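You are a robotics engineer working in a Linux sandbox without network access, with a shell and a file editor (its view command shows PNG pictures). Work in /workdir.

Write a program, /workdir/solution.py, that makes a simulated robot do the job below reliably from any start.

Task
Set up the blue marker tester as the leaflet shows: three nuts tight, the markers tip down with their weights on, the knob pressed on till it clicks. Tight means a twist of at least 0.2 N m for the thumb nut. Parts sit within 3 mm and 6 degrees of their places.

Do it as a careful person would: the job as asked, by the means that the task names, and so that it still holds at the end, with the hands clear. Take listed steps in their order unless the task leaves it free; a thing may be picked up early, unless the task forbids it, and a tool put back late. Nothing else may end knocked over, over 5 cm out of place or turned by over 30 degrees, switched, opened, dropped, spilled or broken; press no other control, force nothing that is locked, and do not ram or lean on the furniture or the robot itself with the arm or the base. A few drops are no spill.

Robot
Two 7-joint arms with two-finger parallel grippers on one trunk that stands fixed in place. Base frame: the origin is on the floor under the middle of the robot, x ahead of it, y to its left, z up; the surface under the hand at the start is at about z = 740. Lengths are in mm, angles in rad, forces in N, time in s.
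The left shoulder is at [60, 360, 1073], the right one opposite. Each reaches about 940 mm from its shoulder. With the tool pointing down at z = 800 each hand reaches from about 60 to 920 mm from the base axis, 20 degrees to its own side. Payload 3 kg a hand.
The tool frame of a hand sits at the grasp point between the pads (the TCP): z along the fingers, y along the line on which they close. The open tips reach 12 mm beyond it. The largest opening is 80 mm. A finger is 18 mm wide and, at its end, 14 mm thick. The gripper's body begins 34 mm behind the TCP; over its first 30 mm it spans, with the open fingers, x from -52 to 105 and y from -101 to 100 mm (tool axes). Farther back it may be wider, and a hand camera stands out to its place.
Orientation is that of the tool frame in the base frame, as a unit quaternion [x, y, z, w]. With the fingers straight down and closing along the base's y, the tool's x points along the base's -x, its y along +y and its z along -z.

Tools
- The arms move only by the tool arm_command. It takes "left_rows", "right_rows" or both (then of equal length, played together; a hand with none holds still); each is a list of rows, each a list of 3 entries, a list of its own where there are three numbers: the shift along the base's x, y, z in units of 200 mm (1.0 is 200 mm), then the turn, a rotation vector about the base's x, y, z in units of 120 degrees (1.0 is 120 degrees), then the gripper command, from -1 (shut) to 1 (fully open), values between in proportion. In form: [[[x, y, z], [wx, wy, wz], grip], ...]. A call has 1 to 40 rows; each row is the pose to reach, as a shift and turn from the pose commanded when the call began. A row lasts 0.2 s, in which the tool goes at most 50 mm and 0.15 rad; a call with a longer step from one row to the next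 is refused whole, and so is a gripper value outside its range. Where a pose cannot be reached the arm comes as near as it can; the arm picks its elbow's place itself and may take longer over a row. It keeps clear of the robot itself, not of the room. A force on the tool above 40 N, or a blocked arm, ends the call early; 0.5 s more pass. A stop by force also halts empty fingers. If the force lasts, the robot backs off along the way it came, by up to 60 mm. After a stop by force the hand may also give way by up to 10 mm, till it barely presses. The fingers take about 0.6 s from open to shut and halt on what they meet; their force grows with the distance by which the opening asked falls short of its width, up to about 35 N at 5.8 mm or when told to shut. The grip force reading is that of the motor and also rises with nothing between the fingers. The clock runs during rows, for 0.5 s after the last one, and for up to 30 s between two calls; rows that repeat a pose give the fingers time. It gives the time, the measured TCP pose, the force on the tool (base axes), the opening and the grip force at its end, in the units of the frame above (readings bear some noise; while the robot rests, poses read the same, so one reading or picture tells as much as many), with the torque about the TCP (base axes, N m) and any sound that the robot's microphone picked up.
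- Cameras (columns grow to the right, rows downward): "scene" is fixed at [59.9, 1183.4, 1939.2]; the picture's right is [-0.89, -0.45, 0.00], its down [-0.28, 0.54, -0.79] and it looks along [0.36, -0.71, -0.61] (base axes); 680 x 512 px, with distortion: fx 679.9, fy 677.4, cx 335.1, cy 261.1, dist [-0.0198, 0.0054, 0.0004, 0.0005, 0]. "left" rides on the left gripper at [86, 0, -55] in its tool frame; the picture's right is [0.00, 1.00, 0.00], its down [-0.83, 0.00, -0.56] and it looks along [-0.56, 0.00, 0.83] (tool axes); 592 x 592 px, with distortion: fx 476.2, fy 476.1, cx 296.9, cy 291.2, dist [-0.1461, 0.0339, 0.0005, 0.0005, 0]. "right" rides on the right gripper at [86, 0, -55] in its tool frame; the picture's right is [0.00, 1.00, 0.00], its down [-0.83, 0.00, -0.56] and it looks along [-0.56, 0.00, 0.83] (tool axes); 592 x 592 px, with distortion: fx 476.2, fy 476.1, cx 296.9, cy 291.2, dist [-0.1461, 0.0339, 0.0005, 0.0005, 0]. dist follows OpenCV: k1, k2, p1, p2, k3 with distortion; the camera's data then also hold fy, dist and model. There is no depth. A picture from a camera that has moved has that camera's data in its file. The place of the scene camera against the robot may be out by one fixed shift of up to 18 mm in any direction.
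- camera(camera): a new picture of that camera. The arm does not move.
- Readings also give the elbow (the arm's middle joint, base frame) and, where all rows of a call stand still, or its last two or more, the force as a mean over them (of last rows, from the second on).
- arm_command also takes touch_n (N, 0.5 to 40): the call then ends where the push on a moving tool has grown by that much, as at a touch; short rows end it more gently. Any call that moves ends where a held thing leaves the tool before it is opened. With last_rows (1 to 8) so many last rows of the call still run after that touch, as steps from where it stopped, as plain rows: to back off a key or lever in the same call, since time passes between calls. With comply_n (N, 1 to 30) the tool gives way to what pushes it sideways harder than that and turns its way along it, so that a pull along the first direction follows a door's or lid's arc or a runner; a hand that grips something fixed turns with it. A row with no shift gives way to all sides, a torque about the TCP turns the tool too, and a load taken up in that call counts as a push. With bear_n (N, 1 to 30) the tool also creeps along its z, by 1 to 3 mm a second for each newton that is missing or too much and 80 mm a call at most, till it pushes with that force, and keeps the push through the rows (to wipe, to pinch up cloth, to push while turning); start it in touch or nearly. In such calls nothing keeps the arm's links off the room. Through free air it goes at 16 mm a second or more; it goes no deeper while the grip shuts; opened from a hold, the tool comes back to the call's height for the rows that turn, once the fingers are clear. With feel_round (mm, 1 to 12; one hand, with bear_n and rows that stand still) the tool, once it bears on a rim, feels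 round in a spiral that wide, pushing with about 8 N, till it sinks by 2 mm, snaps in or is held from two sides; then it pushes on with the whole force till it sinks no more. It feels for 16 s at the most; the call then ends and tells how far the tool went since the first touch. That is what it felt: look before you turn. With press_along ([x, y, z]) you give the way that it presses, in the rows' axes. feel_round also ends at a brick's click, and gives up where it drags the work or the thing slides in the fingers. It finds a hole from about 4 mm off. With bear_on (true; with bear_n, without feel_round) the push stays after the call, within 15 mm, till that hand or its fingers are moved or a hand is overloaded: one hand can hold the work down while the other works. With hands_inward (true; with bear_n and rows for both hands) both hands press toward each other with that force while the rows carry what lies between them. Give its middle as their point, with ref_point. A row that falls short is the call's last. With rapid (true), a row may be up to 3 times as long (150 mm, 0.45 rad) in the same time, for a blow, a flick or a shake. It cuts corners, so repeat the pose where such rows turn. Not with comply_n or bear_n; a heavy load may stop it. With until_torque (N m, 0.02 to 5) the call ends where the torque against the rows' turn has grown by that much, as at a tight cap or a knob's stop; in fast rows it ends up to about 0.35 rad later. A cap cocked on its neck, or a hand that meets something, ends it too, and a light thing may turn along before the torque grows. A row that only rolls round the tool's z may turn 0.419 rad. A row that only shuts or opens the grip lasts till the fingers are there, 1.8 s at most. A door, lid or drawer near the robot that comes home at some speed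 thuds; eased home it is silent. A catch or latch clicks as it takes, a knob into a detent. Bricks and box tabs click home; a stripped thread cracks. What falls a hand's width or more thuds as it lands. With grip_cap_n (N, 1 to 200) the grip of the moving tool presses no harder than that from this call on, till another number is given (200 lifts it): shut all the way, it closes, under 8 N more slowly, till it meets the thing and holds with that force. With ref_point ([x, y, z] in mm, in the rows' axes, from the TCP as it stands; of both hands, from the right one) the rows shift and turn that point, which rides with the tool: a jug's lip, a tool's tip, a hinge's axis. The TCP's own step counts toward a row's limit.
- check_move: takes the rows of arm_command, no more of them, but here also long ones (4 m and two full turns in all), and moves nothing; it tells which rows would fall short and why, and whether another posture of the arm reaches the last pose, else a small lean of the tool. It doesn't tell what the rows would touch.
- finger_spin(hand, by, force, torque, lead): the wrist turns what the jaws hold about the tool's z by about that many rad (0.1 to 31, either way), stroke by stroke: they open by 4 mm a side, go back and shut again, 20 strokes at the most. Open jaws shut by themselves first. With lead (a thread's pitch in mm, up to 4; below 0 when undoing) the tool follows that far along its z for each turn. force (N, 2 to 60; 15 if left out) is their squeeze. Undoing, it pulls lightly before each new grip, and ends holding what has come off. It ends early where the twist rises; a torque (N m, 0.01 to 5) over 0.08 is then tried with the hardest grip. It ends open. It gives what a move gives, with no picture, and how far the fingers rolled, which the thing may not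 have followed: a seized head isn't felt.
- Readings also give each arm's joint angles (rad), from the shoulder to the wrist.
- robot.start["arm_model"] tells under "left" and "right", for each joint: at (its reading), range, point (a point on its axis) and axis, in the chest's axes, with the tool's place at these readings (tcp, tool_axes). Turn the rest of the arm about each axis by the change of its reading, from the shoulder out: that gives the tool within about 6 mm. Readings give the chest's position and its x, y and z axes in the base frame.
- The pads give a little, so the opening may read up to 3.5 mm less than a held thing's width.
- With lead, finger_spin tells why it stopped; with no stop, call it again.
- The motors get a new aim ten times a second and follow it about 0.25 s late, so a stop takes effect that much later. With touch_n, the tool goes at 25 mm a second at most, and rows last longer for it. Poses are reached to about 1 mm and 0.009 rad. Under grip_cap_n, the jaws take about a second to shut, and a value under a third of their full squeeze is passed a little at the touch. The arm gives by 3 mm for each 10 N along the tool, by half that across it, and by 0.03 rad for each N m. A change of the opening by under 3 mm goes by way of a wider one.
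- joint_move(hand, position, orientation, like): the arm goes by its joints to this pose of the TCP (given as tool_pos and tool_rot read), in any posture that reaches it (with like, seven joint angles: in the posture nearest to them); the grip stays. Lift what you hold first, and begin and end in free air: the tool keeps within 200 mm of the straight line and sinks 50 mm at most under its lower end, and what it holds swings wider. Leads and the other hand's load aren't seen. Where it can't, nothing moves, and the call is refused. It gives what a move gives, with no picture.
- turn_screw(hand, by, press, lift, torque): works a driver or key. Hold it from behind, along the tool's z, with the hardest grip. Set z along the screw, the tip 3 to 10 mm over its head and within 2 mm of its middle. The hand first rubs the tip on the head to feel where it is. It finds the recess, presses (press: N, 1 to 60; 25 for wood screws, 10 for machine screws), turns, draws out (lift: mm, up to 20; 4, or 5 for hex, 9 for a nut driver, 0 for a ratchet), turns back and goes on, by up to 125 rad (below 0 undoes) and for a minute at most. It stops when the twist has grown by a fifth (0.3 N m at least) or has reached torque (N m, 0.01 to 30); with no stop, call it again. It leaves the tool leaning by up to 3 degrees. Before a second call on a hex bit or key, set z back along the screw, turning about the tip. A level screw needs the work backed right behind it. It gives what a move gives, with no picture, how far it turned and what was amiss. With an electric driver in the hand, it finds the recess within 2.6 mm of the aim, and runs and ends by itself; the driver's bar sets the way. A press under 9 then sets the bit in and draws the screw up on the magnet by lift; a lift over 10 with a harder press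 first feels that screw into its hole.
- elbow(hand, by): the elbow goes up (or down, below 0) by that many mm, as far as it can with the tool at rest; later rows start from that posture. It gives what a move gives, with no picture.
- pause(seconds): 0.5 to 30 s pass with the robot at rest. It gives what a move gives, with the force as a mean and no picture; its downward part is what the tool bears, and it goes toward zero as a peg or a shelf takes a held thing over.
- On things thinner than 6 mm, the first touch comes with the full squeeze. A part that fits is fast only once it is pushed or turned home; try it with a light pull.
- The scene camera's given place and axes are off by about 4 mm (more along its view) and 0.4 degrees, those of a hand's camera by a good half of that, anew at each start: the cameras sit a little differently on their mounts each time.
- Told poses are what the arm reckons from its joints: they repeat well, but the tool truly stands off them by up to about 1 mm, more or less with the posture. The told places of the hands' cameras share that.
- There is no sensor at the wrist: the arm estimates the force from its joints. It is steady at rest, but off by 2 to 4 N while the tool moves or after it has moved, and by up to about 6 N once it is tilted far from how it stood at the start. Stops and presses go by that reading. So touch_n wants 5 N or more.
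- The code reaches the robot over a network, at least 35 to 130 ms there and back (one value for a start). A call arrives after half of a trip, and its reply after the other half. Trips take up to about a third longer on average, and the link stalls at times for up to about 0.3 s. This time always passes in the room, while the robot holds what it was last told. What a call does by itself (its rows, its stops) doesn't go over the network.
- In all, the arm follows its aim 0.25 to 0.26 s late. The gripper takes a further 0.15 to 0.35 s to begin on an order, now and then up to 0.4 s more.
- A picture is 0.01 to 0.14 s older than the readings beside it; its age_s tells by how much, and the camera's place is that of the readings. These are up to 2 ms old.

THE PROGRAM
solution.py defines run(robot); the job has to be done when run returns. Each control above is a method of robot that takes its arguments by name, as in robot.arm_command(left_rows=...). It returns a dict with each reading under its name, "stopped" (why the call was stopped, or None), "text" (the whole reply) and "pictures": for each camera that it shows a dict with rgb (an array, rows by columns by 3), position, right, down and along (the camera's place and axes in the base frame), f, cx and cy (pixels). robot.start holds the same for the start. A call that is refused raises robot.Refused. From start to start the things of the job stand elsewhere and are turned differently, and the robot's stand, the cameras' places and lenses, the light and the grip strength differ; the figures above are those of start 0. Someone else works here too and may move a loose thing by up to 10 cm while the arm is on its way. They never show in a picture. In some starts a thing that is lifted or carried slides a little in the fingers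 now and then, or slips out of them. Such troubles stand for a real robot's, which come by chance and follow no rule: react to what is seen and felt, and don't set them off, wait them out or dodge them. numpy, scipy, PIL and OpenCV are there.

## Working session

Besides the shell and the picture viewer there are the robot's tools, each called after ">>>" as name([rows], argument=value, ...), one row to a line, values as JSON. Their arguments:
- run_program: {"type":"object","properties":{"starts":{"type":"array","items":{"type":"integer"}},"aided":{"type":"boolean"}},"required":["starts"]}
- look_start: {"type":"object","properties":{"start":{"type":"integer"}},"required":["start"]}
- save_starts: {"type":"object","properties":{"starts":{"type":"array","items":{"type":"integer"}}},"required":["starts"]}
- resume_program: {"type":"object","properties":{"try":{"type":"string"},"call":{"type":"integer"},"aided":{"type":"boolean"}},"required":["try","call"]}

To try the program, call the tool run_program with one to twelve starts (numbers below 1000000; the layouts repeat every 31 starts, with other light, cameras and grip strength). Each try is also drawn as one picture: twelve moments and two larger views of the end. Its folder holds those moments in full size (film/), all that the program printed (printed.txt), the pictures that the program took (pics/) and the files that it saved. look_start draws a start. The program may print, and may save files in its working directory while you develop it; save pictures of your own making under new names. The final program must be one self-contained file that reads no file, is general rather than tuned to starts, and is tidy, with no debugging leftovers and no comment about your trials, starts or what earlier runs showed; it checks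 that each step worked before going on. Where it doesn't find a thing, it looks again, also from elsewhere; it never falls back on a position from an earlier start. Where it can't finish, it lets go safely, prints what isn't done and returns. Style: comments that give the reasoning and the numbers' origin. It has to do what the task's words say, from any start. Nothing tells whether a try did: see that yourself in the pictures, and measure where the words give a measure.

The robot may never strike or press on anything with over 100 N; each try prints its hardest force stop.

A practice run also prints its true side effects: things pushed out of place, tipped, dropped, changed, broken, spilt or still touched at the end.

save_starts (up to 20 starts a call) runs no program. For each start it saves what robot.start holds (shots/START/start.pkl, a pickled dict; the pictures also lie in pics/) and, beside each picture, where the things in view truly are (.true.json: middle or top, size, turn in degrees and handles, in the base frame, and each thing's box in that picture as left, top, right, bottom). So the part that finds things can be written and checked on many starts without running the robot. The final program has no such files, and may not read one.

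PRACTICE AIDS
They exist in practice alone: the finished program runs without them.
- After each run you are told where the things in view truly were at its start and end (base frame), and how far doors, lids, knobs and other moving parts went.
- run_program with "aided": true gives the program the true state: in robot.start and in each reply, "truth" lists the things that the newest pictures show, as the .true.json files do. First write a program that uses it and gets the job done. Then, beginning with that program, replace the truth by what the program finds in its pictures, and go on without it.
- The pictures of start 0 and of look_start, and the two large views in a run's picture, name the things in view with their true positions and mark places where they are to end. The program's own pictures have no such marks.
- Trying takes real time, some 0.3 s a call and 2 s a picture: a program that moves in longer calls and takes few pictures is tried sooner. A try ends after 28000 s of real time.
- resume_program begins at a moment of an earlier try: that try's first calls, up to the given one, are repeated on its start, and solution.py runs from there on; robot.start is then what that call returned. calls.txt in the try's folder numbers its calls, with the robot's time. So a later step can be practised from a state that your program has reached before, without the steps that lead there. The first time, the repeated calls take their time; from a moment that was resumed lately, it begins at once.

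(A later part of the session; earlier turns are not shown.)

```bash
cd /workdir; cat src/s2_vision.py; cat src/s4_world.py; cat foot.py
```

```text
# ---------------------------------------------------------------- pictures

FAINT = 0.028  # a step of this share of the brightness per pixel counts as half an edge
GRAINY = 2.5   # as does one of this many times the picture's median slope, which is its grain
WAYS = 8       # edge directions that are told apart

# Colours are read as log(red / green), log(blue / green), which shade leaves alone. The mat, the
# commonest colour in view, serves as grey card against each camera's cast: it lies this far from grey.
MAT_CHROMA = np.array([-0.17, -0.08])
# Hue (degrees), its tolerance and the least saturation, in that same plane.
TONES = {'yellow': (-80, 15, 0.3), 'brown': (-48, 17, 0.3), 'red': (0, 28, 0.35), 'blue': (118, 35, 0.18)}


def disc_kernel(radius):
    y, x = np.ogrid[-int(radius):int(radius) + 1, -int(radius):int(radius) + 1]
    return (np.hypot(x, y) <= radius).astype(np.uint8)


def grown(image, radius):
    return cv2.dilate(image.astype(np.uint8) if image.dtype == bool else image, disc_kernel(radius)).astype(image.dtype)


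def chroma_of(rgb):
    logs = np.log(cv2.GaussianBlur(rgb.astype(np.float32), (0, 0), 1.2) + 3)
    return logs[..., [0, 2]] - logs[..., [1]]


def colour_cast(pictures):
    """What grey looks like to a camera, from the commonest greenish colour in its pictures."""
    chroma = np.concatenate([chroma_of(picture['rgb'])[::4, ::4].reshape(-1, 2) for picture in pictures])
    counts, reds, blues = np.histogram2d(*chroma.T, bins=50, range=[(-0.55, -0.05), (-0.35, 0.15)])
    row, col = np.unravel_index(np.argmax(cv2.GaussianBlur(counts, (0, 0), 1.5)), counts.shape)
    return np.array([reds[row], blues[col]]) + 0.005 - MAT_CHROMA


def way_index(normals):
    return np.round(np.arctan2(normals[..., 1], normals[..., 0]) * WAYS / np.pi).astype(int) % WAYS


class View:
    """A picture with its camera (x right, y down, z along the view). blind: groups of points whose
    hulls block the view, as the fingers do."""

    def __init__(self, picture, camera, cast=(0, 0), blind=()):
        self.camera, self.cast = camera, np.float32(cast)
        self.focal = np.array([picture['f'], picture.get('fy', picture['f'])])
        self.middle = np.array([picture['cx'], picture['cy']])
        self.lens = np.array(picture.get('dist', np.zeros(5)), float)
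        self.rgb = cv2.GaussianBlur(picture['rgb'].astype(np.float32), (0, 0), 0.7)
        self.grain = np.median(np.linalg.norm(self.rgb[::3, 2:] - self.rgb[::3, :-2], axis=2)) / 2
        self.usable = np.zeros(self.rgb.shape[:2], bool)
        self.usable[4:-4, 4:-4] = True
        for points in blind:
            self.usable &= ~grown(self.hull(points), 3)

    @property
    def eye(self):
        return self.camera.p

    def closer(self, centre, reach, density=1.4):
        """The part within reach mm of a point, as a view of its own with that many pixels to the mm."""
        zoom = density * np.linalg.norm(centre - self.eye) / self.focal[0]
        half = int(reach * density)
        corner = np.c_[zoom * np.eye(2), half - zoom * self.project(centre)]
        part = View.__new__(View)
        part.camera, part.cast, part.lens = self.camera, self.cast, self.lens
        part.grain = self.grain * min(zoom, 1 / zoom)
        part.focal, part.middle = self.focal * zoom, corner @ np.r_[self.middle, 1]
        smooth = cv2.GaussianBlur(self.rgb, (0, 0), 0.7 * np.sqrt(max(zoom ** -2 - 1, 0.01)))
        part.rgb = cv2.warpAffine(smooth, corner, (2 * half, 2 * half), borderMode=cv2.BORDER_REPLICATE)
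        part.usable = cv2.warpAffine(self.usable.astype(np.uint8), corner, (2 * half, 2 * half)) > 0
        part.usable[[0, -1]] = part.usable[:, [0, -1]] = False
        return part

    def project(self, points):
        q = (np.asarray(points, float) - self.eye) @ self.camera.R
        xy = np.clip(q[..., :2] / np.maximum(q[..., 2:], 1.0), -1.5, 1.5)
        x, y = xy[..., 0], xy[..., 1]
        k1, k2, p1, p2, k3 = self.lens
        r2 = x * x + y * y
        radial = 1 + r2 * (k1 + r2 * (k2 + r2 * k3))
        return np.stack([x * radial + 2 * p1 * x * y + p2 * (r2 + 2 * x * x),
                         y * radial + 2 * p2 * x * y + p1 * (r2 + 2 * y * y)], -1) * self.focal + self.middle

    def pixel(self, image, uv):
        """The image's values at the nearest pixels; the border stands for all that lies outside."""
        col = np.clip(uv[..., 0] + 0.5, 0, image.shape[1] - 1).astype(int)
        row = np.clip(uv[..., 1] + 0.5, 0, image.shape[0] - 1).astype(int)
        return image[row, col]

    def shows(self, points):
        return self.pixel(self.usable, self.project(points))

    def hull(self, points):
        mask = np.zeros(self.usable.shape, np.uint8)
        return cv2.fillConvexPoly(mask, cv2.convexHull(self.project(points).round().astype(np.int32)), 1) > 0

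    def normals(self, points, ways, uv):
        return unit(self.project(points + 0.1 * ways) - uv)[..., ::-1] * [1, -1]

    def outline(self, shape, pose, cover=None):
        """The shape's edge points that this picture can show, their pixels, and the normals there."""
        points, ways = shape.edges(pose, self.eye)
        uv = self.project(points)
        shown = self.pixel(self.usable, uv)
        if cover is not None:
            shown &= ~cover.hides(points, self.eye)
        return points[shown], uv[shown], self.normals(points, ways, uv)[shown]

    def chroma(self):
        return chroma_of(self.rgb) - self.cast

    def tone(self, name):
        """Which pixels have this colour."""
        if name == 'mat':
            return np.linalg.norm(self.chroma - MAT_CHROMA, axis=2) < 0.07
        saturation = np.linalg.norm(self.chroma, axis=2)
        if name == 'grey':
            return (saturation < 0.2) & ~self.tone('mat')
        hue, tolerance, least = TONES[name]
        hues = np.degrees(np.arctan2(self.chroma[..., 1], self.chroma[..., 0]))
        return (np.abs(hues - hue) < tolerance) & (saturation > least)

    def sharpness(self, slope, level):
        return slope ** 2 / (slope ** 2 + (FAINT * (level + 15)) ** 2 + (GRAINY * self.grain) ** 2)

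    def crests(self):
        """Per pixel, how clear an edge runs through it, and the angle of its normal."""
        level = cv2.blur(self.rgb.mean(2), (9, 9))
        gx, gy = (cv2.Sobel(self.rgb, cv2.CV_32F, *order) / 8 for order in ((1, 0), (0, 1)))
        xx, xy, yy = (gx * gx).sum(2), (gx * gy).sum(2), (gy * gy).sum(2)
        slope, angle = np.sqrt(np.hypot(xx - yy, 2 * xy)), 0.5 * np.arctan2(2 * xy, xx - yy)
        rows, cols = np.indices(slope.shape, np.float32)
        beside = [cv2.remap(slope, cols + k * np.cos(angle), rows + k * np.sin(angle), cv2.INTER_LINEAR) for k in (-1, 1)]
        return self.sharpness(slope, level) * (slope >= np.maximum(*beside)), angle

    def nearest_edges(self, uv, normals, reach):
        """How far along each normal the best edge lies (pixels), and how clear it is (0 to 1)."""
        offsets = np.arange(-np.ceil(reach) - 1.5, np.ceil(reach) + 1.6, 0.5)
        at = (uv[:, None] + normals[:, None] * offsets[:, None]).astype(np.float32)
        along = (normals[:, None, ::-1] * [1, -1]).astype(np.float32)
        strips = [cv2.remap(self.rgb, at + k * along, None, cv2.INTER_LINEAR) for k in (-1, 0, 1)]
        profile = sum(strips) / 3
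        level = profile.mean((1, 2))[:, None]
        slope = np.linalg.norm(profile[:, 2:] - profile[:, :-2], axis=2)
        crosswise = np.linalg.norm(strips[2] - strips[0], axis=2)[:, 2:-2] / 2
        before, peak, after = slope[:, :-2], slope[:, 1:-1], slope[:, 2:]
        place = offsets[2:-2] + 0.25 * (after - before) / np.maximum(2 * peak - before - after, 1e-6)
        clear = self.sharpness(np.maximum(peak - 1.5 * crosswise, 0), level) * ((peak >= before) & (peak > after))
        best = np.argmax(clear * (peak / (level + 15) + 0.3) * np.exp(-(offsets[2:-2] / reach) ** 2), axis=1)
        rows = np.arange(len(uv))
        return np.clip(place[rows, best], -reach - 1, reach + 1), clear[rows, best]


def motion(view, points, uv, normals, centre):
    """How far the points' pixels move along their normals for small shifts of, and turns about, the centre."""
    shift = np.stack([((view.project(points + 0.01 * e) - uv) * normals).sum(1) * 100 for e in np.eye(3)], 1)
    return np.c_[shift, np.cross(points - centre, shift)]


def fit(shape, pose, views, doubt, reaches=(4, 3, 2, 1.5, 1.5), cover=None, axes=np.eye(3)):
    """Moves the shape till its edges lie on those of the pictures. doubt: how far the shifts along the axes
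    (mm) and the turns about them (degrees) may be off at the outset. Gives the pose and the share of the edges found."""
    frame = np.kron(np.eye(2), axes)
    weight = frame / (np.r_[doubt[:3], np.radians(doubt[3:])] + 1e-5) ** 2 @ frame.T
    moved, score = np.zeros(6), 0.0
    for reach in reaches:
        rows = []
        for view in views:
            points, uv, normals = view.outline(shape, pose, cover)
            if len(points) >= 8:
                # Neighbouring points share their errors, so a view weighs as 30 points at the most.
                rows.append(np.c_[motion(view, points, uv, normals, pose.p), *view.nearest_edges(uv, normals, reach),
                                  np.full(len(points), min(1, 30 / len(points)))])
        if not rows:
            return pose, 0.0
        rows = np.concatenate(rows)
        slope, (gap, clear, share) = rows[:, :6], rows[:, 6:].T
        step = np.zeros(6)
        for _ in range(4):
            agree = share * clear / (1 + ((gap - slope @ step) / (0.5 * reach)) ** 2) ** 2
            step = np.linalg.solve(slope.T @ (slope * agree[:, None]) + weight, slope.T @ (gap * agree) - weight @ moved)
        moved += step
        pose = Pose(pose.p + step[:3], turn(step[3:]) @ pose.R)
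        score = np.mean(clear * np.exp(-(gap - slope @ step) ** 2))
    return pose, score


# ---------------------------------------------------------------- the map

# The table is mapped in cells of 2 mm, as far as the arms reach.
CELL, CORNER = 2.0, np.array([200.0, -800.0])
CELLS = np.stack(np.meshgrid(np.arange(CORNER[0], 1200, CELL), np.arange(CORNER[1], 800, CELL), indexing='ij'), -1)


def cell_of(points):
    at = (np.asarray(points)[..., :2] - CORNER) / CELL + 0.5
    return (np.clip(at[..., 0], 0, CELLS.shape[0] - 1).astype(int),
            np.clip(at[..., 1], 0, CELLS.shape[1] - 1).astype(int))


def raised(xy, z):
    return np.concatenate([xy, np.broadcast_to(z, xy.shape[:-1])[..., None]], -1)


@dataclass(eq=False)
class Thing:
    kind: Kind
    pose: Pose
    colour: str = ''
    lodged: bool = False  # on or in another part, not on the table
    fitted: bool = False  # at its place for good
    moves: int = 0        # how often it was set down elsewhere
    barred: tuple = ()    # grasps that failed on it

    def skin(self, step=1.5):
        return self.pose(self.kind.shape.skin(step))


class Relief:
    """The height of whatever stands on each cell."""
    SIGHT = np.r_[5:60:4, 60:260:8]

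    def __init__(self, ground, things=()):
        self.heights = ground.copy()
        for thing in things:
            points = thing.skin()
            np.maximum.at(self.heights, cell_of(points), points[:, 2].astype(np.float32))

    def at(self, points):
        return self.heights[cell_of(points)]

    def clearance(self, z):
        """Per cell, the mm to the nearest thing that reaches above this height."""
        return cv2.distanceTransform((self.heights < z).astype(np.uint8), cv2.DIST_L2, 5) * CELL

    def hides(self, points, eye):
        rays = points[..., None, :] + unit(eye - points)[..., None, :] * self.SIGHT[:, None]
        return np.any(self.at(rays) > rays[..., 2] + 4, axis=-1)


BARE_TABLE = np.full(CELLS.shape[:2], TABLE, np.float32)


def tone_map(views, tone, z):
    """Per cell: how many views show the point at height z, and in how many it has the tone."""
    seen, toned = np.zeros((2,) + BARE_TABLE.shape, np.float32)
    for view in views:
        uv = view.project(raised(CELLS, z))
        shown = view.pixel(view.usable, uv)
        seen += shown
        toned += shown & view.pixel(view.tone(tone), uv)
    return seen, toned


def footprint_matches(kind, inside, outside, yaws, lying=False, count=6):
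    """The places and yaws at which the kind's footprint covers most of inside and its fringe most of outside."""
    reach = int(kind.size / CELL) + 8
    found = []
    for yaw in yaws:
        R = about_z(yaw) @ turn([0, np.pi / 2 * lying, 0])
        corners = (kind.shape.skin(4) @ R.T)[:, 1::-1] / CELL + reach
        body = cv2.fillConvexPoly(np.zeros((2 * reach + 1,) * 2, np.float32),
                                  cv2.convexHull(corners.round().astype(np.int32)), 1)
        fringe = grown(body, 5) - body
        match = cv2.filter2D(inside, -1, body / body.sum()) + cv2.filter2D(outside, -1, fringe / fringe.sum())
        best = np.unravel_index(np.argmax(match), match.shape)
        found.append((match[best], Pose([*CELLS[best], 0], R)))
    return [pose for _, pose in sorted(found, key=lambda entry: -entry[0])[:count]]


FLAT = [4, 4, 0, 0, 0, 3]    # doubts of a thing that lies flat at a known height
WIDE = 8, 6, 4, 3, 2, 1.5    # reaches, in pixels, of a fit from a rough place
SEEN = 0.21                  # the score from which a thing counts as seen: chance gives up to 0.17


def find_flat(kind, views, inside, outside, yaws, cover=None):
    """The best fit of a large thing that stands flat on the table, and its score."""
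    rough = footprint_matches(kind, inside, outside, yaws)
    return max((fit(kind.shape, pose.at_height(TABLE - kind.bottom), views, FLAT, WIDE, cover) for pose in rough),
               key=lambda found: found[1])


class Group:
    """Several things that are fitted as one, round the point centre."""

    def __init__(self, things, centre):
        self.members = [(thing.kind.shape, thing.pose.shifted(-centre)) for thing in things]

    def edges(self, pose, eye):
        return map(np.concatenate, zip(*(shape.edges(pose @ place, eye) for shape, place in self.members)))


def steady(views, things, cover):
    """Cameras point about 0.2 degrees off, which is 1.5 mm from the height of a survey. Each view is
    turned till the known things lie right in it, so that the views agree about the small parts."""
    for view in views:
        off = fit(Group(things, view.eye), Pose(view.eye), [view], [0.4, 0.4, 0.4, 0.2, 0.2, 0.2], (4, 3, 2, 1.5), cover)[0]
        view.camera = Pose(view.eye) @ off.inverse() @ view.camera


def blue_maps(views):
    seen, blue = tone_map(views, 'blue', TABLE - TESTER.bottom)
    share = blue / np.maximum(seen, 1)
    return share, 1 - share


def mat_maps(views):
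    """The cells that are covered by something, and those where some view shows the bare mat."""
    seen, mat = tone_map(views, 'mat', TABLE + 8)
    bare = (mat > 0.2 * seen) & (mat > 0)
    return ((seen > 0) & ~bare).astype(np.float32), bare.astype(np.float32)


def foreign_ground(covered, bare, known, tester):
    """Heights of all that isn't part of the job: large patches that hide the mat, and what wasn't seen."""
    on_mat = cv2.fillConvexPoly(np.zeros(bare.shape, np.uint8), cv2.convexHull(cv2.findNonZero(
        cv2.morphologyEx(bare.astype(np.uint8), cv2.MORPH_OPEN, disc_kernel(12)))), 1) > 0
    other = cv2.medianBlur((bare == 0).astype(np.uint8), 9).astype(bool) & ~grown(known.heights > TABLE, 2)
    # Parts are under 45 mm across, so a patch that holds a circle of 56 mm is something else.
    cores = cv2.erode(other.astype(np.uint8), disc_kernel(14))
    other = grown(cv2.morphologyEx(cores, cv2.MORPH_CLOSE, disc_kernel(20)), 15) > 0
    # Behind the tester stand leaflets, 270 mm high, which lean back by 26 degrees: they rise by
    # 2 mm for each mm from their front edge. The other kit's pens are 160 mm high.
    behind = other & (CELLS[..., 0] > tester.p[0] + 115)
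    slope = np.minimum(np.cumsum(behind, axis=0) * CELL * 2.05 + 8, 270)
    tall = np.where(behind, slope, 160)
    beside = ~on_mat & (CELLS[..., 0] < tester.p[0] + 115) & (covered > 0) | (CELLS[..., 0] < 400)
    return (TABLE + np.where(other, np.where(beside, 40, tall), 0)).astype(np.float32)


# ================================================================ DEV FOOTER
import pickle, time, traceback
np.set_printoptions(precision=1, suppress=True, linewidth=220)
LOG = open('log.txt', 'w')
SHOTS, STATE = [], dict(truth=None, job=None, calls=0, tag='', pics=0)
TRUE = {'ring': 'thrust ring', 'nut': 'thumb nut', 'bush': 'guide bush', 'weight': 'load weight', 'knob': 'knob', 'disc': 'test disc',
        'bar': 'bridge bar', 'marker': 'test marker', 'pillar': 'pillar', 'board': 'board', 'tester': 'tester'}
def log(*a):
    job = STATE['job']
    print(f"[{job.hands.readings['time'] if job else 0:6.1f} c{STATE['calls']}]", *a, file=LOG, flush=True)
def fp(p): return 'None' if p is None else f'{p.p} T{p.tilt:.1f}'
def vs_truth(kind, pose):
    ts = [t for t in STATE['truth'] or [] if TRUE[kind.name] in t['name']]
    if pose is None or not ts: return ''
    t = min(ts, key=lambda t: np.linalg.norm(pose.p - t['centre']))
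    return f" err {pose.p - t['centre']} trueT{t['tilt']}" if np.linalg.norm(pose.p - t['centre']) < 30 else ' (no truth)'
class Spy:
    def __init__(s, robot): s.r, s.start, s.Refused = robot, robot.start, robot.Refused
    def camera(s, **k):
        r = s.r.camera(**k); STATE['calls'] += 1; STATE['truth'] = r.get('truth'); return r
    def __getattr__(s, name):
        def call(**k):
            STATE['calls'] += 1
            r = getattr(s.r, name)(**k)
            h = 'left' if 'left_rows' in k or k.get('hand') == 'left' else 'right'
            extra = [l[:160] for l in r['text'].split('\n') if not l.startswith(('left_', 'right_', 'chest', 'time', 'right joints', 'left joints', 'truth', 'stopped in', 'stops so'))]
            opts = {a: b for a, b in k.items() if 'rows' not in a}
            print(f"      . {r['time']} c{STATE['calls']} {h[0]} n{len(k.get(h + '_rows', []))} {opts or ''} p{r[h + '_tool_pos']} F{r[h + '_contact_force']} T{r[h + '_torque']} w{r[h + '_grip_width']} g{r[h + '_finger_force']:.0f} e{r[h + '_elbow'][2]:.0f}",
                  (r['stopped'] or '')[:110], extra or '', file=LOG, flush=True)
            return r
        return call
def wrap(owner, name, after=None, before=None):
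    get = (lambda: owner[name]) if isinstance(owner, dict) else (lambda: getattr(owner, name))
    f = get()
    def g(*a, **k):
        if before: before(*a, **k)
        t = time.process_time(); r = f(*a, **k)
        if after: log(f'{name}:', after(r, *a, **k), f'({time.process_time() - t:.1f}s)')
        return r
    owner.__setitem__(name, g) if isinstance(owner, dict) else setattr(owner, name, g)
def pack(things): return [(t.kind.name, t.pose.p, t.pose.R, t.colour, t.lodged, t.fitted) for t in things]
def keep(r, arm):
    job = STATE['job']
    SHOTS.append(dict(hand=arm.side, pic={**r[0], 'rgb': cv2.imencode('.png', r[0]['rgb'])[1]}, tool=(r[1].p, r[1].R), width=r[2], truth=STATE['truth'], call=STATE['calls'],
                      things=pack(job.scene.things), held=arm.thing and (job.scene.things.index(arm.thing), arm.held.p, arm.held.R),
                      step=job.steps.index(job.undone[0]) if job.undone else 18))
    return f'#{len(SHOTS) - 1}'
def plan_text(p): return 'None' if not p else f'{p.side} price {p.price:.1f} pitch {p.grasp.pitch} at {p.grasp.tool.p} open {p.opening:.0f} pick {p.pick.p} lean {180 - p.pick.tilt:.0f} yaw {p.pick.yaw + 180:.0f} place {p.place.p} lean {180 - p.place.tilt:.0f} yaw {p.place.yaw + 180:.0f}'
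wrap(Arm, 'picture', keep)
wrap(Scene, 'take_stock', lambda r, s, v: ''.join(f'\n    {t.colour}{t.kind.name} {fp(t.pose)}' for t in s.things if not t.fitted or t is s.tester) + f'\n    missing {[k.name for k in s.missing(*MOVABLE)]}')
wrap(Scene, 'urgent', lambda r, s, st: [f'{t.kind.name} {fp(t.pose)}' for t in r])
wrap(Scene, 'refit', lambda r, s, t, v: f'{t.kind.name} {fp(r[0])} score {r[1]:.2f}')
wrap(Scene, 'drift', lambda r, s, *a: f'{r(s.tester.pose.p) - s.tester.pose.p} yaw {r.yaw:.2f}')
wrap(Scene, 'sight', lambda r, s, st, *a: f'goal {r[0].p} mouth {r[1]}')
wrap(Arm, 'look_past_load', lambda r, a: f'held {a.held.p} load {fp(a.load)}' + vs_truth(a.thing.kind, a.load), lambda a: log('   before: held', a.held.p, fp(a.load)))
wrap(Rake, 'plan', lambda r, k: r and f'{fp(r[0])} -> {fp(r[1])} part to {r[2]}')
wrap(Job, 'rake', None, lambda j, t, m, p: print('RAKE', t.kind.name, t.pose.p))
wrap(Job, 'examine', lambda r, j, a, t, *x, **k: f'{t.kind.name} was {fp(t.pose)} seen {fp(r)}' + vs_truth(t.kind, r))
wrap(Job, 'take', None, lambda j, t, p, **k: log('TAKE', t.colour + t.kind.name, fp(t.pose), plan_text(p)))
wrap(Job, 'tip_over', None, lambda j, t, s: print('TIP', t.title[4:5], s))
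wrap(Job, 'set_aside', None, lambda j, t, p: log('ASIDE', t.kind.name))
wrap(Job, 'perform', None, lambda j, s: log('STEP', s.title))
wrap(Job, 'short', lambda r, j, a, s, h: f'{r} {a.pose.p - h.p}')
wrap(globals(), 'plan_strokes', lambda r, *a: f'{r[0]} {fp(r[1])} {r[2]}')
wrap(globals(), 'true_mount', lambda r, *a: f'{r[0].p} {r[1]:.2f}')
_init = Job.__init__
def _new(j, robot): _init(j, robot); STATE['job'] = j
Job.__init__ = _new
_print, _run = print, run
def print(*a, **k):
    if 'file' in k: return _print(*a, **k)
    log('PRINT', *a)
    if not str(a[0]).startswith('Fitted'): _print(f"t{STATE['job'].hands.readings['time']:.0f} c{STATE['calls']}", *[str(x)[:200] for x in a])
def run(robot):
    try:
        _run(Spy(robot))
    except Exception:
        _print(traceback.format_exc()[-1500:]); log(traceback.format_exc())
    job = STATE['job']
    pickle.dump(dict(shots=SHOTS, ground=cv2.imencode('.png', (job.scene.ground - TABLE).astype(np.uint16))[1],
                     cams={s: (a.mount.p, a.mount.R, a.cast) for s, a in job.hands.arms.items() if a.mount}), open('shots.pkl', 'wb'))
```

```bash
cd /workdir; cat /tmp/bundle.py; echo ------; cat /tmp/g1.py; echo -----; cat /tmp/exp.py; echo -----; cat /tmp/b3.py; echo; cat /tmp/ed.py
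```

```text
import sys,re; sys.path.insert(0,'/workdir')
from dev import *
class Cover:
    def __init__(s,things): s.things=things
    def hides(s,points,eye):
        out=np.zeros(len(points),bool); d=unit(eye-points); R=points[:,None]+d[:,None]*np.r_[1:150:2.5][:,None]
        for t in s.things: out|=t.kind.shape.holds(t.pose.inverse()(R)).any(1)
        return out
def bundle(S,js,show=None):
    d=S['shots'][js[0]]; sc=Scene(); sc.things=[t for t in shot_things(d) if t.fitted]; sc.ground=BARE_TABLE; sc.tester=sc.things[0]; T=sc.tester.pose
    views=[shot_view(S,j) for j in js]
    for v in views: v.camera=sc.drift(v).inverse()@v.camera
    free=[t for t in sc.things if t.kind in (BAR,BUSH,MARKER,WEIGHT)]; snug=[t for t in sc.things if t.kind in (TESTER,KNOB,NUT,DISC)]
    for it in range(3):
        for t in free:
            doubt={BAR:[1.5,1.5,.3,0,0,.7],BUSH:[1.5,1.5,.3,1,1,0],MARKER:[2,2,.5,2,2,0],WEIGHT:[3,3,.5,2,2,0]}[t.kind]
            t.pose,t.score=fit(t.kind.shape,t.pose,views,doubt,(12,*WIDE) if it==0 else (3,2,1.5,1.5),Cover([o for o in sc.things if o is not t and o.kind not in (RING,TESTER,KNOB)]))
        for v in views:
            g=Group(snug+free*(it>0),T.p); off=fit(g,Pose(T.p),[v],[.5,.5,.5,.2,.2,.2],(3,2,1.5),Cover([t for t in sc.things if t.kind in (BAR,MARKER,WEIGHT,BUSH,DISC)]))[0]@Pose(-T.p); v.camera=off.inverse()@v.camera
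    bar=next(t for t in free if t.kind is BAR)
    for g in GUIDES:
        G=T([*g,0]); row=[]
        def near(k): return min((t for t in free if t.kind is k),key=lambda t:np.linalg.norm((t.pose.p-G)[:2]),default=None)
        f=lambda p:'%+.1f %+.1f'%tuple((p-G)[:2])
        c=min((bar.pose([0,y,0]) for y in (-40,0,40)),key=lambda p:np.linalg.norm(p-G)); b=near(BUSH); m=near(MARKER); w=near(WEIGHT)
        print('c',f(c),'| b',f(b.pose([0,0,13])),'T%.1f'%b.pose.tilt,'| t',f(m.pose([0,0,-66])),'| m@bush',f(m.pose([0,0,10])),'| top',f(m.pose([0,0,66])),'z%.1f'%m.pose.p[2],*(['| w',f(w.pose.p),'T%.1f z%.1f'%(w.pose.tilt,w.pose.p[2]),'s%.2f'%w.score] if w else []))
    return views,free
if __name__=='__main__':
    run=sys.argv[1]; S=load_run(run); L=open(f'/workdir/runs/{run}/log.txt').read().split('\n')
    G={}
    for k,l in enumerate(L):
        if 'VIEW' in l: G.setdefault(l.split('VIEW')[1].split()[0],[]).append(int(re.search(r'#(\d+)',L[k+1]).group(1)))
    for tag,js in G.items():
        print(tag); views,free=bundle(S,js)
    grid([overlay(v,[(t.kind.shape,t.pose) for t in free],free[0].pose([0,0,0]),half=150,size=900) for v in (views[0],views[-2])],2,'/tmp/a.png')
------
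import sys,re; sys.path.insert(0,'/tmp')
from bundle import *
def gauge(S,js,six=True):
    d=S['shots'][js[0]]; sc=Scene(); sc.things=[t for t in shot_things(d) if t.fitted]; sc.ground=S['ground']; sc.tester=sc.things[0]; T=sc.tester.pose
    views=[shot_view(S,j) for j in js]
    for v in views: v.camera=sc.drift(v).inverse()@v.camera
    free=[t for t in sc.things if t.kind in (BAR,MARKER,WEIGHT)]
    for t in free:
        near=[v.closer(t.pose.p,t.kind.size+20,2.2) for v in views]
        cover=Cover([o for o in sc.things if o is not t and o.kind not in (RING,TESTER,KNOB)]) if six else sc.relief(t)
        doubt={BAR:[.6,.6,.2,0,0,.3],MARKER:[2,2,.2,2,2,0],WEIGHT:[3,3,.3,2,2,0]}[t.kind]
        t.pose,t.score=fit(t.kind.shape,t.pose,near,doubt,(12,*WIDE),cover)
    bar=free[0]; out=[]
    for g in GUIDES:
        G=T([*g,0]); near=lambda k: min((t for t in free if t.kind is k),key=lambda t:np.linalg.norm((t.pose.p-G)[:2]),default=None)
        f=lambda p:'%+.1f %+.1f'%tuple((p-G)[:2]); m=near(MARKER); w=near(WEIGHT)
        out.append(f't {f(m.pose([0,0,-66]))} s{m.score:.2f}'+(f' w {f(w.pose.p)} s{w.score:.2f}' if w else ''))
    print('c %+.1f %+.1f |'%tuple((bar.pose.p-T([42,0,0]))[:2]),' | '.join(out))
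if __name__=='__main__':
  S=load_run('028_start3')
  for b in (51,65):
    for sub in ((0,1,2,3,4),(2,4),(0,3),(0,2,4)):
        print(sub,end=' '); gauge(S,[b+k for k in sub])
-----
"""exp.py RUN CALL body.py : solution.py = src + footer + scene state of that moment + body(job)"""
import sys; sys.path.insert(0,'/workdir')
from dev import *
import base64,zlib,subprocess
run,call,body=sys.argv[1],int(sys.argv[2]),open(sys.argv[3]).read()
S=pickle.load(open(f'/workdir/runs/{run}/shots.pkl','rb'))
d=next(d for d in S['shots'] if d['call']>call)
st=dict(things=[(k,p.tolist(),R.tolist(),c,l,f) for k,p,R,c,l,f in d['things']],step=d['step'],ground=S['ground'].tobytes(),cams={s:[np.asarray(a).tolist() for a in v] for s,v in S['cams'].items()})
blob=base64.b64encode(zlib.compress(pickle.dumps(st))).decode()
subprocess.run(['/workdir/build.sh'])
open('/workdir/solution.py','a').write(f'''
import base64, zlib
def _run(robot):
    st = pickle.loads(zlib.decompress(base64.b64decode({blob!r})))
    job = Job(robot); sc = job.scene; job.hands.clicked = st['step'] > 0
    sc.things = [Thing(globals()[k.upper()], Pose(p, R), c, l, f) for k, p, R, c, l, f in st['things']]; sc.tester = sc.things[0]
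    sc.ground = cv2.imdecode(np.frombuffer(st['ground'], np.uint8), -1).astype(np.float32) + TABLE
    for s, (p, R, cast) in st['cams'].items(): job.hands.arms[s].mount, job.hands.arms[s].cast = Pose(p, R), np.array(cast)
    for step in job.steps[:st['step']]:
        step.thing = min((t for t in sc.things if t.fitted and t.kind is step.kind), key=lambda t: np.linalg.norm(t.pose.p - sc.goal(step).p))
    body(job)
{body}
''')
print('shot call',d['call'],'step',d['step'],'held',d['held'] and d['held'][0])
-----
P = {}
def watch(tag, arm=None, home=None):
    log('WATCH', tag, home and np.round(arm.pose.p - home.p, 2).tolist()); STATE['job'].hands.arms['left'].look()
def seat(arm, home, nudges):
    watch('halt', arm, home)
    for n in P['path']:
        if n == 'ring':
            arm.feel(arm.pose, *(home.shifted([*(np.array([-0.15, -0.1]) + 3.7 * about_z(90 + a)[:2, 0]), 5]) for a in np.arange(-420, 1, 20)))
        else:
            last = home.shifted([0, n, 4]); arm.feel(arm.pose, last)
        watch(n, arm, home)
    arm.feel(arm.pose, last, last.at_height(home.p[2] - 4)); watch('down', arm, home)
    thing, arm.thing = arm.thing, None
    arm.set_fingers(37); watch('open', arm, home)
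    arm.hands.robot.pause(seconds=10); watch('later', arm, home)
Arm.seat = seat
def body(job):
    sc = job.scene; left = job.hands.arms['left']; step = job.steps[-2]
    job.hands.use('left', sc.room())
    left.travel(sc.room(), looking_from('left', sc.tester.pose([42, 0, 70]) + [-270, 20, 100], -4, -33), 80)
    Hands.use = lambda s, side, room: s.arms[side]
    watch('start')
    for path in ((2, 3, 4, 2.2), (-1, -2.5, -3.5, -4.5, -2.7), ('ring', 0.8), (-4, -1), (3.2, 0)):
        P.update(path=path)
        try:
            w = step.thing; w.fitted = False
            plan = plan_move(sc.room(w), w, seated_at(WEIGHT, sc.goal(step), step.depth + 30), ['right'])
            for _ in range(3):
                if arm := job.take(w, plan): break
            watch('lifted'); job.insert(arm, step, arm.carrying(plan.target))
            w.fitted, w.pose = True, sc.goal(step).shifted([1.5, 2.5 * np.sign(path[-2] if path[-2] != 'ring' else 1), 0]); watch('off')
        except Trouble as t:
            print(t); break
    job.finish()

def sub(path, old, new):
    path='/workdir/src/'+path+'.py' if '.' not in path else path
    s=open(path).read(); assert s.count(old)==1,(path,old[:60],s.count(old)); open(path,'w').write(s.replace(old,new))
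def span(path, start, end, new):
    path='/workdir/src/'+path+'.py' if '.' not in path else path
    s=open(path).read(); assert s.count(start)==1,(start,s.count(start)); a=s.index(start); b=s.index(end,a) if end else len(s)
    open(path,'w').write(s[:a]+new+s[b:])
```

```bash
cd /workdir; cat /tmp/b1.py; echo ----; sed -n 1,250p src/s6_plan.py
```

```text
def round_views(job, tag):
    sc = job.scene; centre = sc.tester.pose([42, 0, 70]); room = sc.room()
    arm = job.hands.use(nearer_side(centre), room)
    for yaw, pitch, back in ((180, -5, 150), (215, 0, 150), (35, -5, 170), (0, -5, 170), (-35, -5, 170)):
        eye = centre + about_z(yaw) @ [-back, 0, 165]
        pose = looking_from(arm.side, eye, yaw, pitch)
        if room.sinking(arm.side, pose.p[None], pose.R[None], 60, 60)[0, 2] > 0: log('skip', yaw); continue
        try: arm.travel(room, pose, 60)
        except Trouble as t: log(t)
        log('VIEW', tag, yaw); arm.look()
_seat = Arm.seat
def seat(arm, home, nudges):
    def tell(tag):
        k = arm.thing.kind; q = [0, 0, k.bottom]
        log('SEAT', k.name, tag, np.round(arm.load(q) - (home @ arm.held)(q), 2).tolist(), 'turn', np.round(np.degrees(turn_vector(arm.pose.R @ home.R.T)), 2).tolist())
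    tell('halt')
    for nudge in nudges:
        met = arm.feel(arm.pose, home.shifted([*nudge, 3])); tell(f'nudge {nudge} {met}')
    last = arm.pose if met else home.shifted([*nudge, 3])
    arm.feel(arm.pose, last, last.at_height(home.p[2] - 4)); tell('down')
Arm.seat = seat
def body(job):
    for k in range(40):
        if not job.undone: break
        step = job.undone[0]
        if step is job.steps[-3]: round_views(job, 'markers')
        try: job.perform(step)
        except Trouble as t:
            print(t); job.empty_hands(); job.survey()
    round_views(job, 'weights')
    views = job.look_at_weights()
    for step in job.steps[-3:]:
        print(step.title, job.scene.refit(step.thing, views)[0].p - job.scene.goal(step).p)
    job.finish()
----


# ---------------------------------------------------------------- where a hand can be

SIDES = {'left': 1, 'right': -1}
DOWN = np.diag([-1.0, 1.0, -1.0])  # the tool's axes with the fingers straight down
# From the arm's model: the wrist's centre lies 207 mm behind the grasp point and 88 mm toward the
# shoulder. Upper arm and forearm together span 719 mm; 4 mm are kept in hand.
WRIST_BACK, WRIST_ASIDE, UPPER_ARM, FOREARM, SPAN = 207, 88, 327, 393, 715
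RELEASE = 10  # mm by which the fingers open to let go
ROLL_FREEDOM = 138  # degrees to either side of the last joint's middle; it has 164

# The hand's bulk in the tool frame: palm, body, sensor box, camera with its stalk, wrist link and handle.
HAND = Shape(Box((-20, -102, -62), (20, 102, -35)), Box((-31, -102, -110), (31, 102, -62)),
             Box((-52, -17, -82), (-28, 17, -46)), Box((78, -15, -84), (112, 15, -53)),
             Box((30, -10, -105), (85, 10, -72)), pin(45, -200, -110), Box((-22, -90, -155), (22, -25, -115)))


@functools.cache
def fingers(shut, wide):
    """The room that the fingers sweep between two openings."""
    sections = (9, 0.5, 14, -8, 12), (10, 2, 21, -17, -8), (11, 2, 28, -35, -17)
    return Shape(*(Box((-x, min(ys), back), (x, max(ys), front)) for x, inner, outer, back, front in sections
                   for ys in np.outer([1, -1], [shut / 2 + inner, wide / 2 + outer])))


def shoulder(side):
    return np.array([60.0, 360.0 * SIDES[side], 1073.0])


def nearer_side(point):
    return min(SIDES, key=lambda side: np.linalg.norm(point - shoulder(side)))


def wrist_centres(side, ps, Rs):
    z = Rs[..., 2]
    back = ps - WRIST_BACK * z
    toward = shoulder(side) - back
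    return back, back + WRIST_ASIDE * unit(toward - (toward * z).sum(-1, keepdims=True) * z)


def stretch(side, ps, Rs):
    return np.linalg.norm(wrist_centres(side, ps, Rs)[1] - shoulder(side), axis=-1)


def lean_and_roll(side, ps, Rs):
    """Splits the tool's turn into its lean from straight down (a level rotation vector), its yaw, and that
    yaw less the one at which the last joint stands in the middle of its range."""
    z = Rs[..., 2]
    lean = unit(np.cross(-UP, z)) * np.arccos(np.clip(-z[..., 2:], -1, 1))
    level = turn(-lean) @ Rs @ DOWN
    out = ps - shoulder(side)
    middle = np.arctan2(out[..., 1], out[..., 0]) - SIDES[side] * np.pi / 4
    roll = (np.arctan2(level[..., 1, 0], level[..., 0, 0]) - middle + np.pi) % (2 * np.pi) - np.pi
    return lean, middle + roll, roll


BALL = 60 * sphere_of_axes(18)
BALL = BALL[BALL[:, 2] < 1]


def arm_points(side, ps, Rs):
    """Points on the underside of wrist and forearm. The arm picks its elbow itself, so only half of the
    elbow's possible rise is counted on. The forearm bulges toward the robot's middle."""
    back, wrist = wrist_centres(side, ps, Rs)
    home = shoulder(side) - wrist
    span = np.linalg.norm(home, axis=-1, keepdims=True)
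    rise = 0.5 * np.arccos(np.clip((FOREARM ** 2 + span ** 2 - UPPER_ARM ** 2) / (2 * FOREARM * span), -1, 1))
    forearm = unit(unit(home) + UP * np.tan(rise))
    inward = unit(np.cross(UP, home)) * SIDES[side]
    centres = np.stack([back - 12 * Rs[..., 2], wrist, wrist + 70 * inward, wrist + 70 * inward + 80 * forearm,
                        wrist + 90 * forearm, wrist + 180 * forearm], 1)
    return (centres[:, :, None] + BALL).reshape(len(ps), -1, 3)


def posture_prices(side, ps, Rs, rise):
    """What speaks against each of these tool poses; infinite where the arm can't be there or rise from there."""
    lean, _, roll = lean_and_roll(side, ps, Rs)
    lean, roll = np.degrees(np.linalg.norm(lean, axis=1)), np.degrees(np.abs(roll))
    span = np.maximum(stretch(side, ps, Rs), stretch(side, ps + rise * UP, Rs))
    price = (lean / 22) ** 2 + (roll / 110) ** 4 + (np.maximum(span - 700, 0) / 15) ** 2 + 6 * np.abs(Rs[:, 2, 1])
    return np.where((span < SPAN) & (roll < ROLL_FREEDOM) & (lean < 56), price, np.inf)


class Room:
    """The relief, grown sideways by about 1, 3, 6 and 12 mm, to tell how freely a hand can be somewhere."""
    PRICES = np.array([np.inf, 9, 3, 1, 0])  # for clearing none, one ... all of them

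    def __init__(self, relief):
        self.layers = np.stack([grown(relief.heights, radius) for radius in (0, 1, 2.5, 5.5)], -1)

    def sinking(self, side, ps, Rs, shut, wide, load=None, every=1):
        """Per pose and layer: how deep the hand is in it. The finger tips keep 1.5 mm over what is below
        them, the rest 4 mm."""
        groups = [(fingers(shut, wide).skin(4.6), 1.5), (HAND.skin(12), 4)] + ([] if load is None else [(load, 0)])
        clouds = [(points[::every] @ Rs.transpose(0, 2, 1) + ps[:, None], gap) for points, gap in groups]
        clouds.append((arm_points(side, ps, Rs)[:, ::every], 4))
        return np.max([(self.layers[cell_of(cloud)] - cloud[..., 2:]).max(1) + gap for cloud, gap in clouds], axis=0)

    def cheapest(self, side, ps, Rs, prices, shut, wides, bound):
        """The best of some priced tool poses once the room is counted in, if it is under the bound: its
        price, the pose, and the opening that has room there."""
        best = bound, None, None
        for extra, wide in zip((0, 3), wides):
            able = np.flatnonzero(prices + extra < best[0])
            if len(able):
                able = able[self.sinking(side, ps[able], Rs[able], shut, wide, every=17)[:, 0] <= 0]
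            for batch in np.array_split(able[np.argsort(prices[able])], len(able) // 6 + 1):
                if not len(batch) or prices[batch[0]] + extra >= best[0]:
                    break
                sinking = self.sinking(side, ps[batch], Rs[batch], shut, wide)
                if np.abs(Rs[batch, 2, 1]).max() > 0.05:
                    above = ps[batch] + 18 * approach(Rs[batch])
                    sinking = np.maximum(sinking, self.sinking(side, above, Rs[batch], shut, wide))
                total = prices[batch] + extra + self.PRICES[(sinking <= 0).sum(1)]
                i = np.argmin(total)
                if total[i] < best[0]:
                    best = total[i], Pose(ps[batch[i]], Rs[batch[i]]), wide
        return best


def approach(Rs):
    """The steepest way out of a grasp that keeps the part between the open fingers."""
    closing = Rs[..., 1]
    return unit(UP - closing * closing[..., 2:])


def between(side, start, end, shares):
    """Tool poses on the way from start to end. The yaw goes round the way that the last joint can."""
    leans, yaws, _ = lean_and_roll(side, np.array([start.p, end.p]), np.array([start.R, end.R]))
    weights = np.c_[1 - shares, shares]
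    return weights @ [start.p, end.p], turn(weights @ leans) @ turn(np.outer(weights @ yaws, UP)) @ DOWN


def sweep(side, start, end):
    """The mm and the radians between two tool poses."""
    leans, yaws, _ = lean_and_roll(side, np.array([start.p, end.p]), np.array([start.R, end.R]))
    return np.linalg.norm(end.p - start.p), np.linalg.norm(leans[1] - leans[0]) + abs(yaws[1] - yaws[0])


def hop(room, side, start, end, shut, wide, load):
    """The lowest way up, across and down that keeps 14 mm above everything: the mm by which it is out
    of reach, and its two corners."""
    length, angle = sweep(side, start, end)
    shares = np.linspace(0, 1, int(max(length / 12, angle / 0.08)) + 2)
    lifts = np.maximum(room.sinking(side, *between(side, start, end, shares), shut, wide, load)[:, -1] + 14, 0)
    slopes = np.arange(-300, 301, 5.0)
    firsts = np.max(lifts - slopes[:, None] * shares, axis=1)
    seconds = firsts + slopes
    beyond = sum(np.maximum(stretch(side, pose.p + np.outer(rises, UP), pose.R) - max(SPAN, stretch(side, pose.p, pose.R)), 0)
                 for pose, rises in ((start, firsts), (end, seconds)))
    i = np.argmin(firsts ** 2 + seconds ** 2 + 1e5 * beyond)
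    return beyond[i], [start.shifted(firsts[i] * UP), end.shifted(seconds[i] * UP)]


def within_reach(side, pose, span):
    """The pose, drawn toward the shoulder as far as need be."""
    while stretch(side, pose.p, pose.R) > span:
        pose = pose.shifted(2 * unit((shoulder(side) - pose.p) * [1, 1, 0]))
    return pose


def route(room, side, start, end, *bulk):
    """The corners of a free way. Where the arm can't rise high enough for the straight one, it goes round
    by a point nearer to its shoulder."""
    beyond, corners = hop(room, side, start, end, *bulk)
    for distance, angle, anchor in itertools.product((60, 130), (0, 45, -45, 90, -90), (end, start)):
        if beyond < 1:
            break
        via = anchor.shifted(about_z(angle) @ unit((shoulder(side) - anchor.p) * [1, 1, 0]) * distance)
        (one, there), (other, on) = hop(room, side, start, via, *bulk), hop(room, side, via, end, *bulk)
        if one + other < beyond and stretch(side, via.p, via.R) < SPAN:
            beyond, corners = one + other, there + on
    return [within_reach(side, corner, SPAN + 2) for corner in corners]


def vantage(room, relief, side, tool, opening, centre, earlier=(), load=None):
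    """A pose near the tool's, turned like it or with the fingers straight down, from which the camera
    sees a place from close by, past the things round it, and from another side than the earlier views.
    A hand with a load stays turned as it is, and has only the upper part of its picture free."""
    upright = turn(UP * lean_and_roll(side, tool.p, tool.R)[1]) @ DOWN
    turns, rows = ((tool.R, upright), (-0.1, 0.05, 0.2, 0.35)) if load is None else ((tool.R,), (-0.4, -0.25, -0.1, 0.05))
    rays = unit([(x, y, 1) for x in (-0.35, 0, 0.35) for y in rows])
    Rs = np.array([R for R in turns for _ in range(4 * len(rays))])
    sights = np.concatenate([distance * rays @ (R @ NOMINAL_MOUNT.R).T for R in turns for distance in (150, 190, 240, 300)])
    ps = centre - sights - Rs @ NOMINAL_MOUNT.p
    worth = np.array([np.mean(~relief.hides(centre + 0.2 * BALL * [1, 1, -1], centre - sight)) for sight in sights])
    worth -= np.linalg.norm(ps - tool.p, axis=1) / 600 + 3 * np.maximum(unit(sights)[:, 2] + 0.72, 0)
    for view in earlier:
        worth += np.minimum(np.linalg.norm(unit(sights) - unit(centre - view.eye), axis=1), 0.6)
    worth -= 9 * (stretch(side, ps, Rs) > SPAN) + 9 * (room.sinking(side, ps, Rs, opening, opening, load, every=3)[:, -1] > -8)
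    i = np.argmax(worth)
    return Pose(ps[i], Rs[i]) if worth[i] > -5 else within_reach(side, tool.shifted(60 * UP), SPAN)


# ---------------------------------------------------------------- grasps

@dataclass(eq=False)
class Grasp:
    tool: Pose    # in the part's frame
    pitch: float  # degrees between the fingers and the part's axis
    price: float


@functools.cache
def grasps(kind):
    """Ways to pinch a part across its axis, the surest first: those in which the pads cover much of it."""
    low, high = kind.zone
    axis = np.outer(np.arange(low + 0.25, high, 0.5), UP)
    across = Pose(R=about_z(90 * (kind is BAR)))
    skin = across.inverse()(kind.shape.skin(4))
    pitches = [3, 6, 10, 15, 20, 25, 31, 37, 42, 47, 55]
    pitches += [72, 90, 108] * (kind not in (DISC, BAR)) + [125, 133, 140, 160, 175] * (kind in SMALL_KINDS)
    found = []
    for pitch in [0, *pitches, *np.negative(pitches).tolist()]:
        R = turn([0, np.radians(pitch), 0]) @ DOWN
        # The finger tips' corners are 12 mm beyond the grasp point and 9 mm beside it. They must clear
        # the table, whether the part stands on it, lies on it or is upside down.
        along, aside = np.abs(R[[2, 0]]) @ [9, 0, 12] + 1.8
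        spread = np.array([0, 2.5, 5, 9, 13, 16.2, -4])
        if abs(pitch) < 60:
            heights = (DISC_FACE if kind is DISC else max(kind.bottom, high - 38)) + along + spread
        else:
            heights = kind.top - along - spread if abs(pitch) > 120 else (low + high) / 2 + np.array([0, -4, 4])
        asides = (0, -20, 20) if kind is BAR else (0, np.sign(pitch) * (aside + 0.2 - kind.width / 2))[:1 + (28 < abs(pitch) < 150)]
        for height, aside in itertools.product(heights, asides):
            tool = Pose([aside, 0, height], R)
            # The pads reach from -9 to 9 across the fingers and from -7.5 to 10 along them.
            x, _, z = tool.inverse()(axis + [aside * (kind is BAR), 0, 0]).T
            covered = 0.5 * np.count_nonzero((np.abs(x) < 8.5) & (z > -7.5) & (z < 10))
            inside = tool.inverse()(skin)
            if covered >= 4.5 and not (HAND.holds(inside - 4 * UP).any() or
                                       fingers(kind.width + 2, kind.width + 14).holds(inside - 1.5 * UP).any()):
                found.append(Grasp(across @ tool, pitch, 6 * (1 - min(covered / min(high - low, 15), 1)) ** 1.5 + abs(aside) / 10))
    return sorted(found, key=lambda grasp: grasp.price)


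def yaws_about(pose, angles, tool):
    frames = pose.R @ turn(np.outer(np.radians(angles), UP))
    return frames @ tool.p + pose.p, frames @ tool.R


def round_about(kind, pose, tool):
    """The tool poses that hold a part this way, from all the sides from which it is alike. If it lies, one of
    them has both fingers at the same height."""
    above = np.degrees(np.arctan2(pose.R[2, 1], pose.R[2, 0])) if kind.turned and 4 < pose.tilt < 176 else 0
    return yaws_about(pose, above + np.arange(0, 360, 7.5 if kind.turned else 180), tool)


def ends_of(thing):
```

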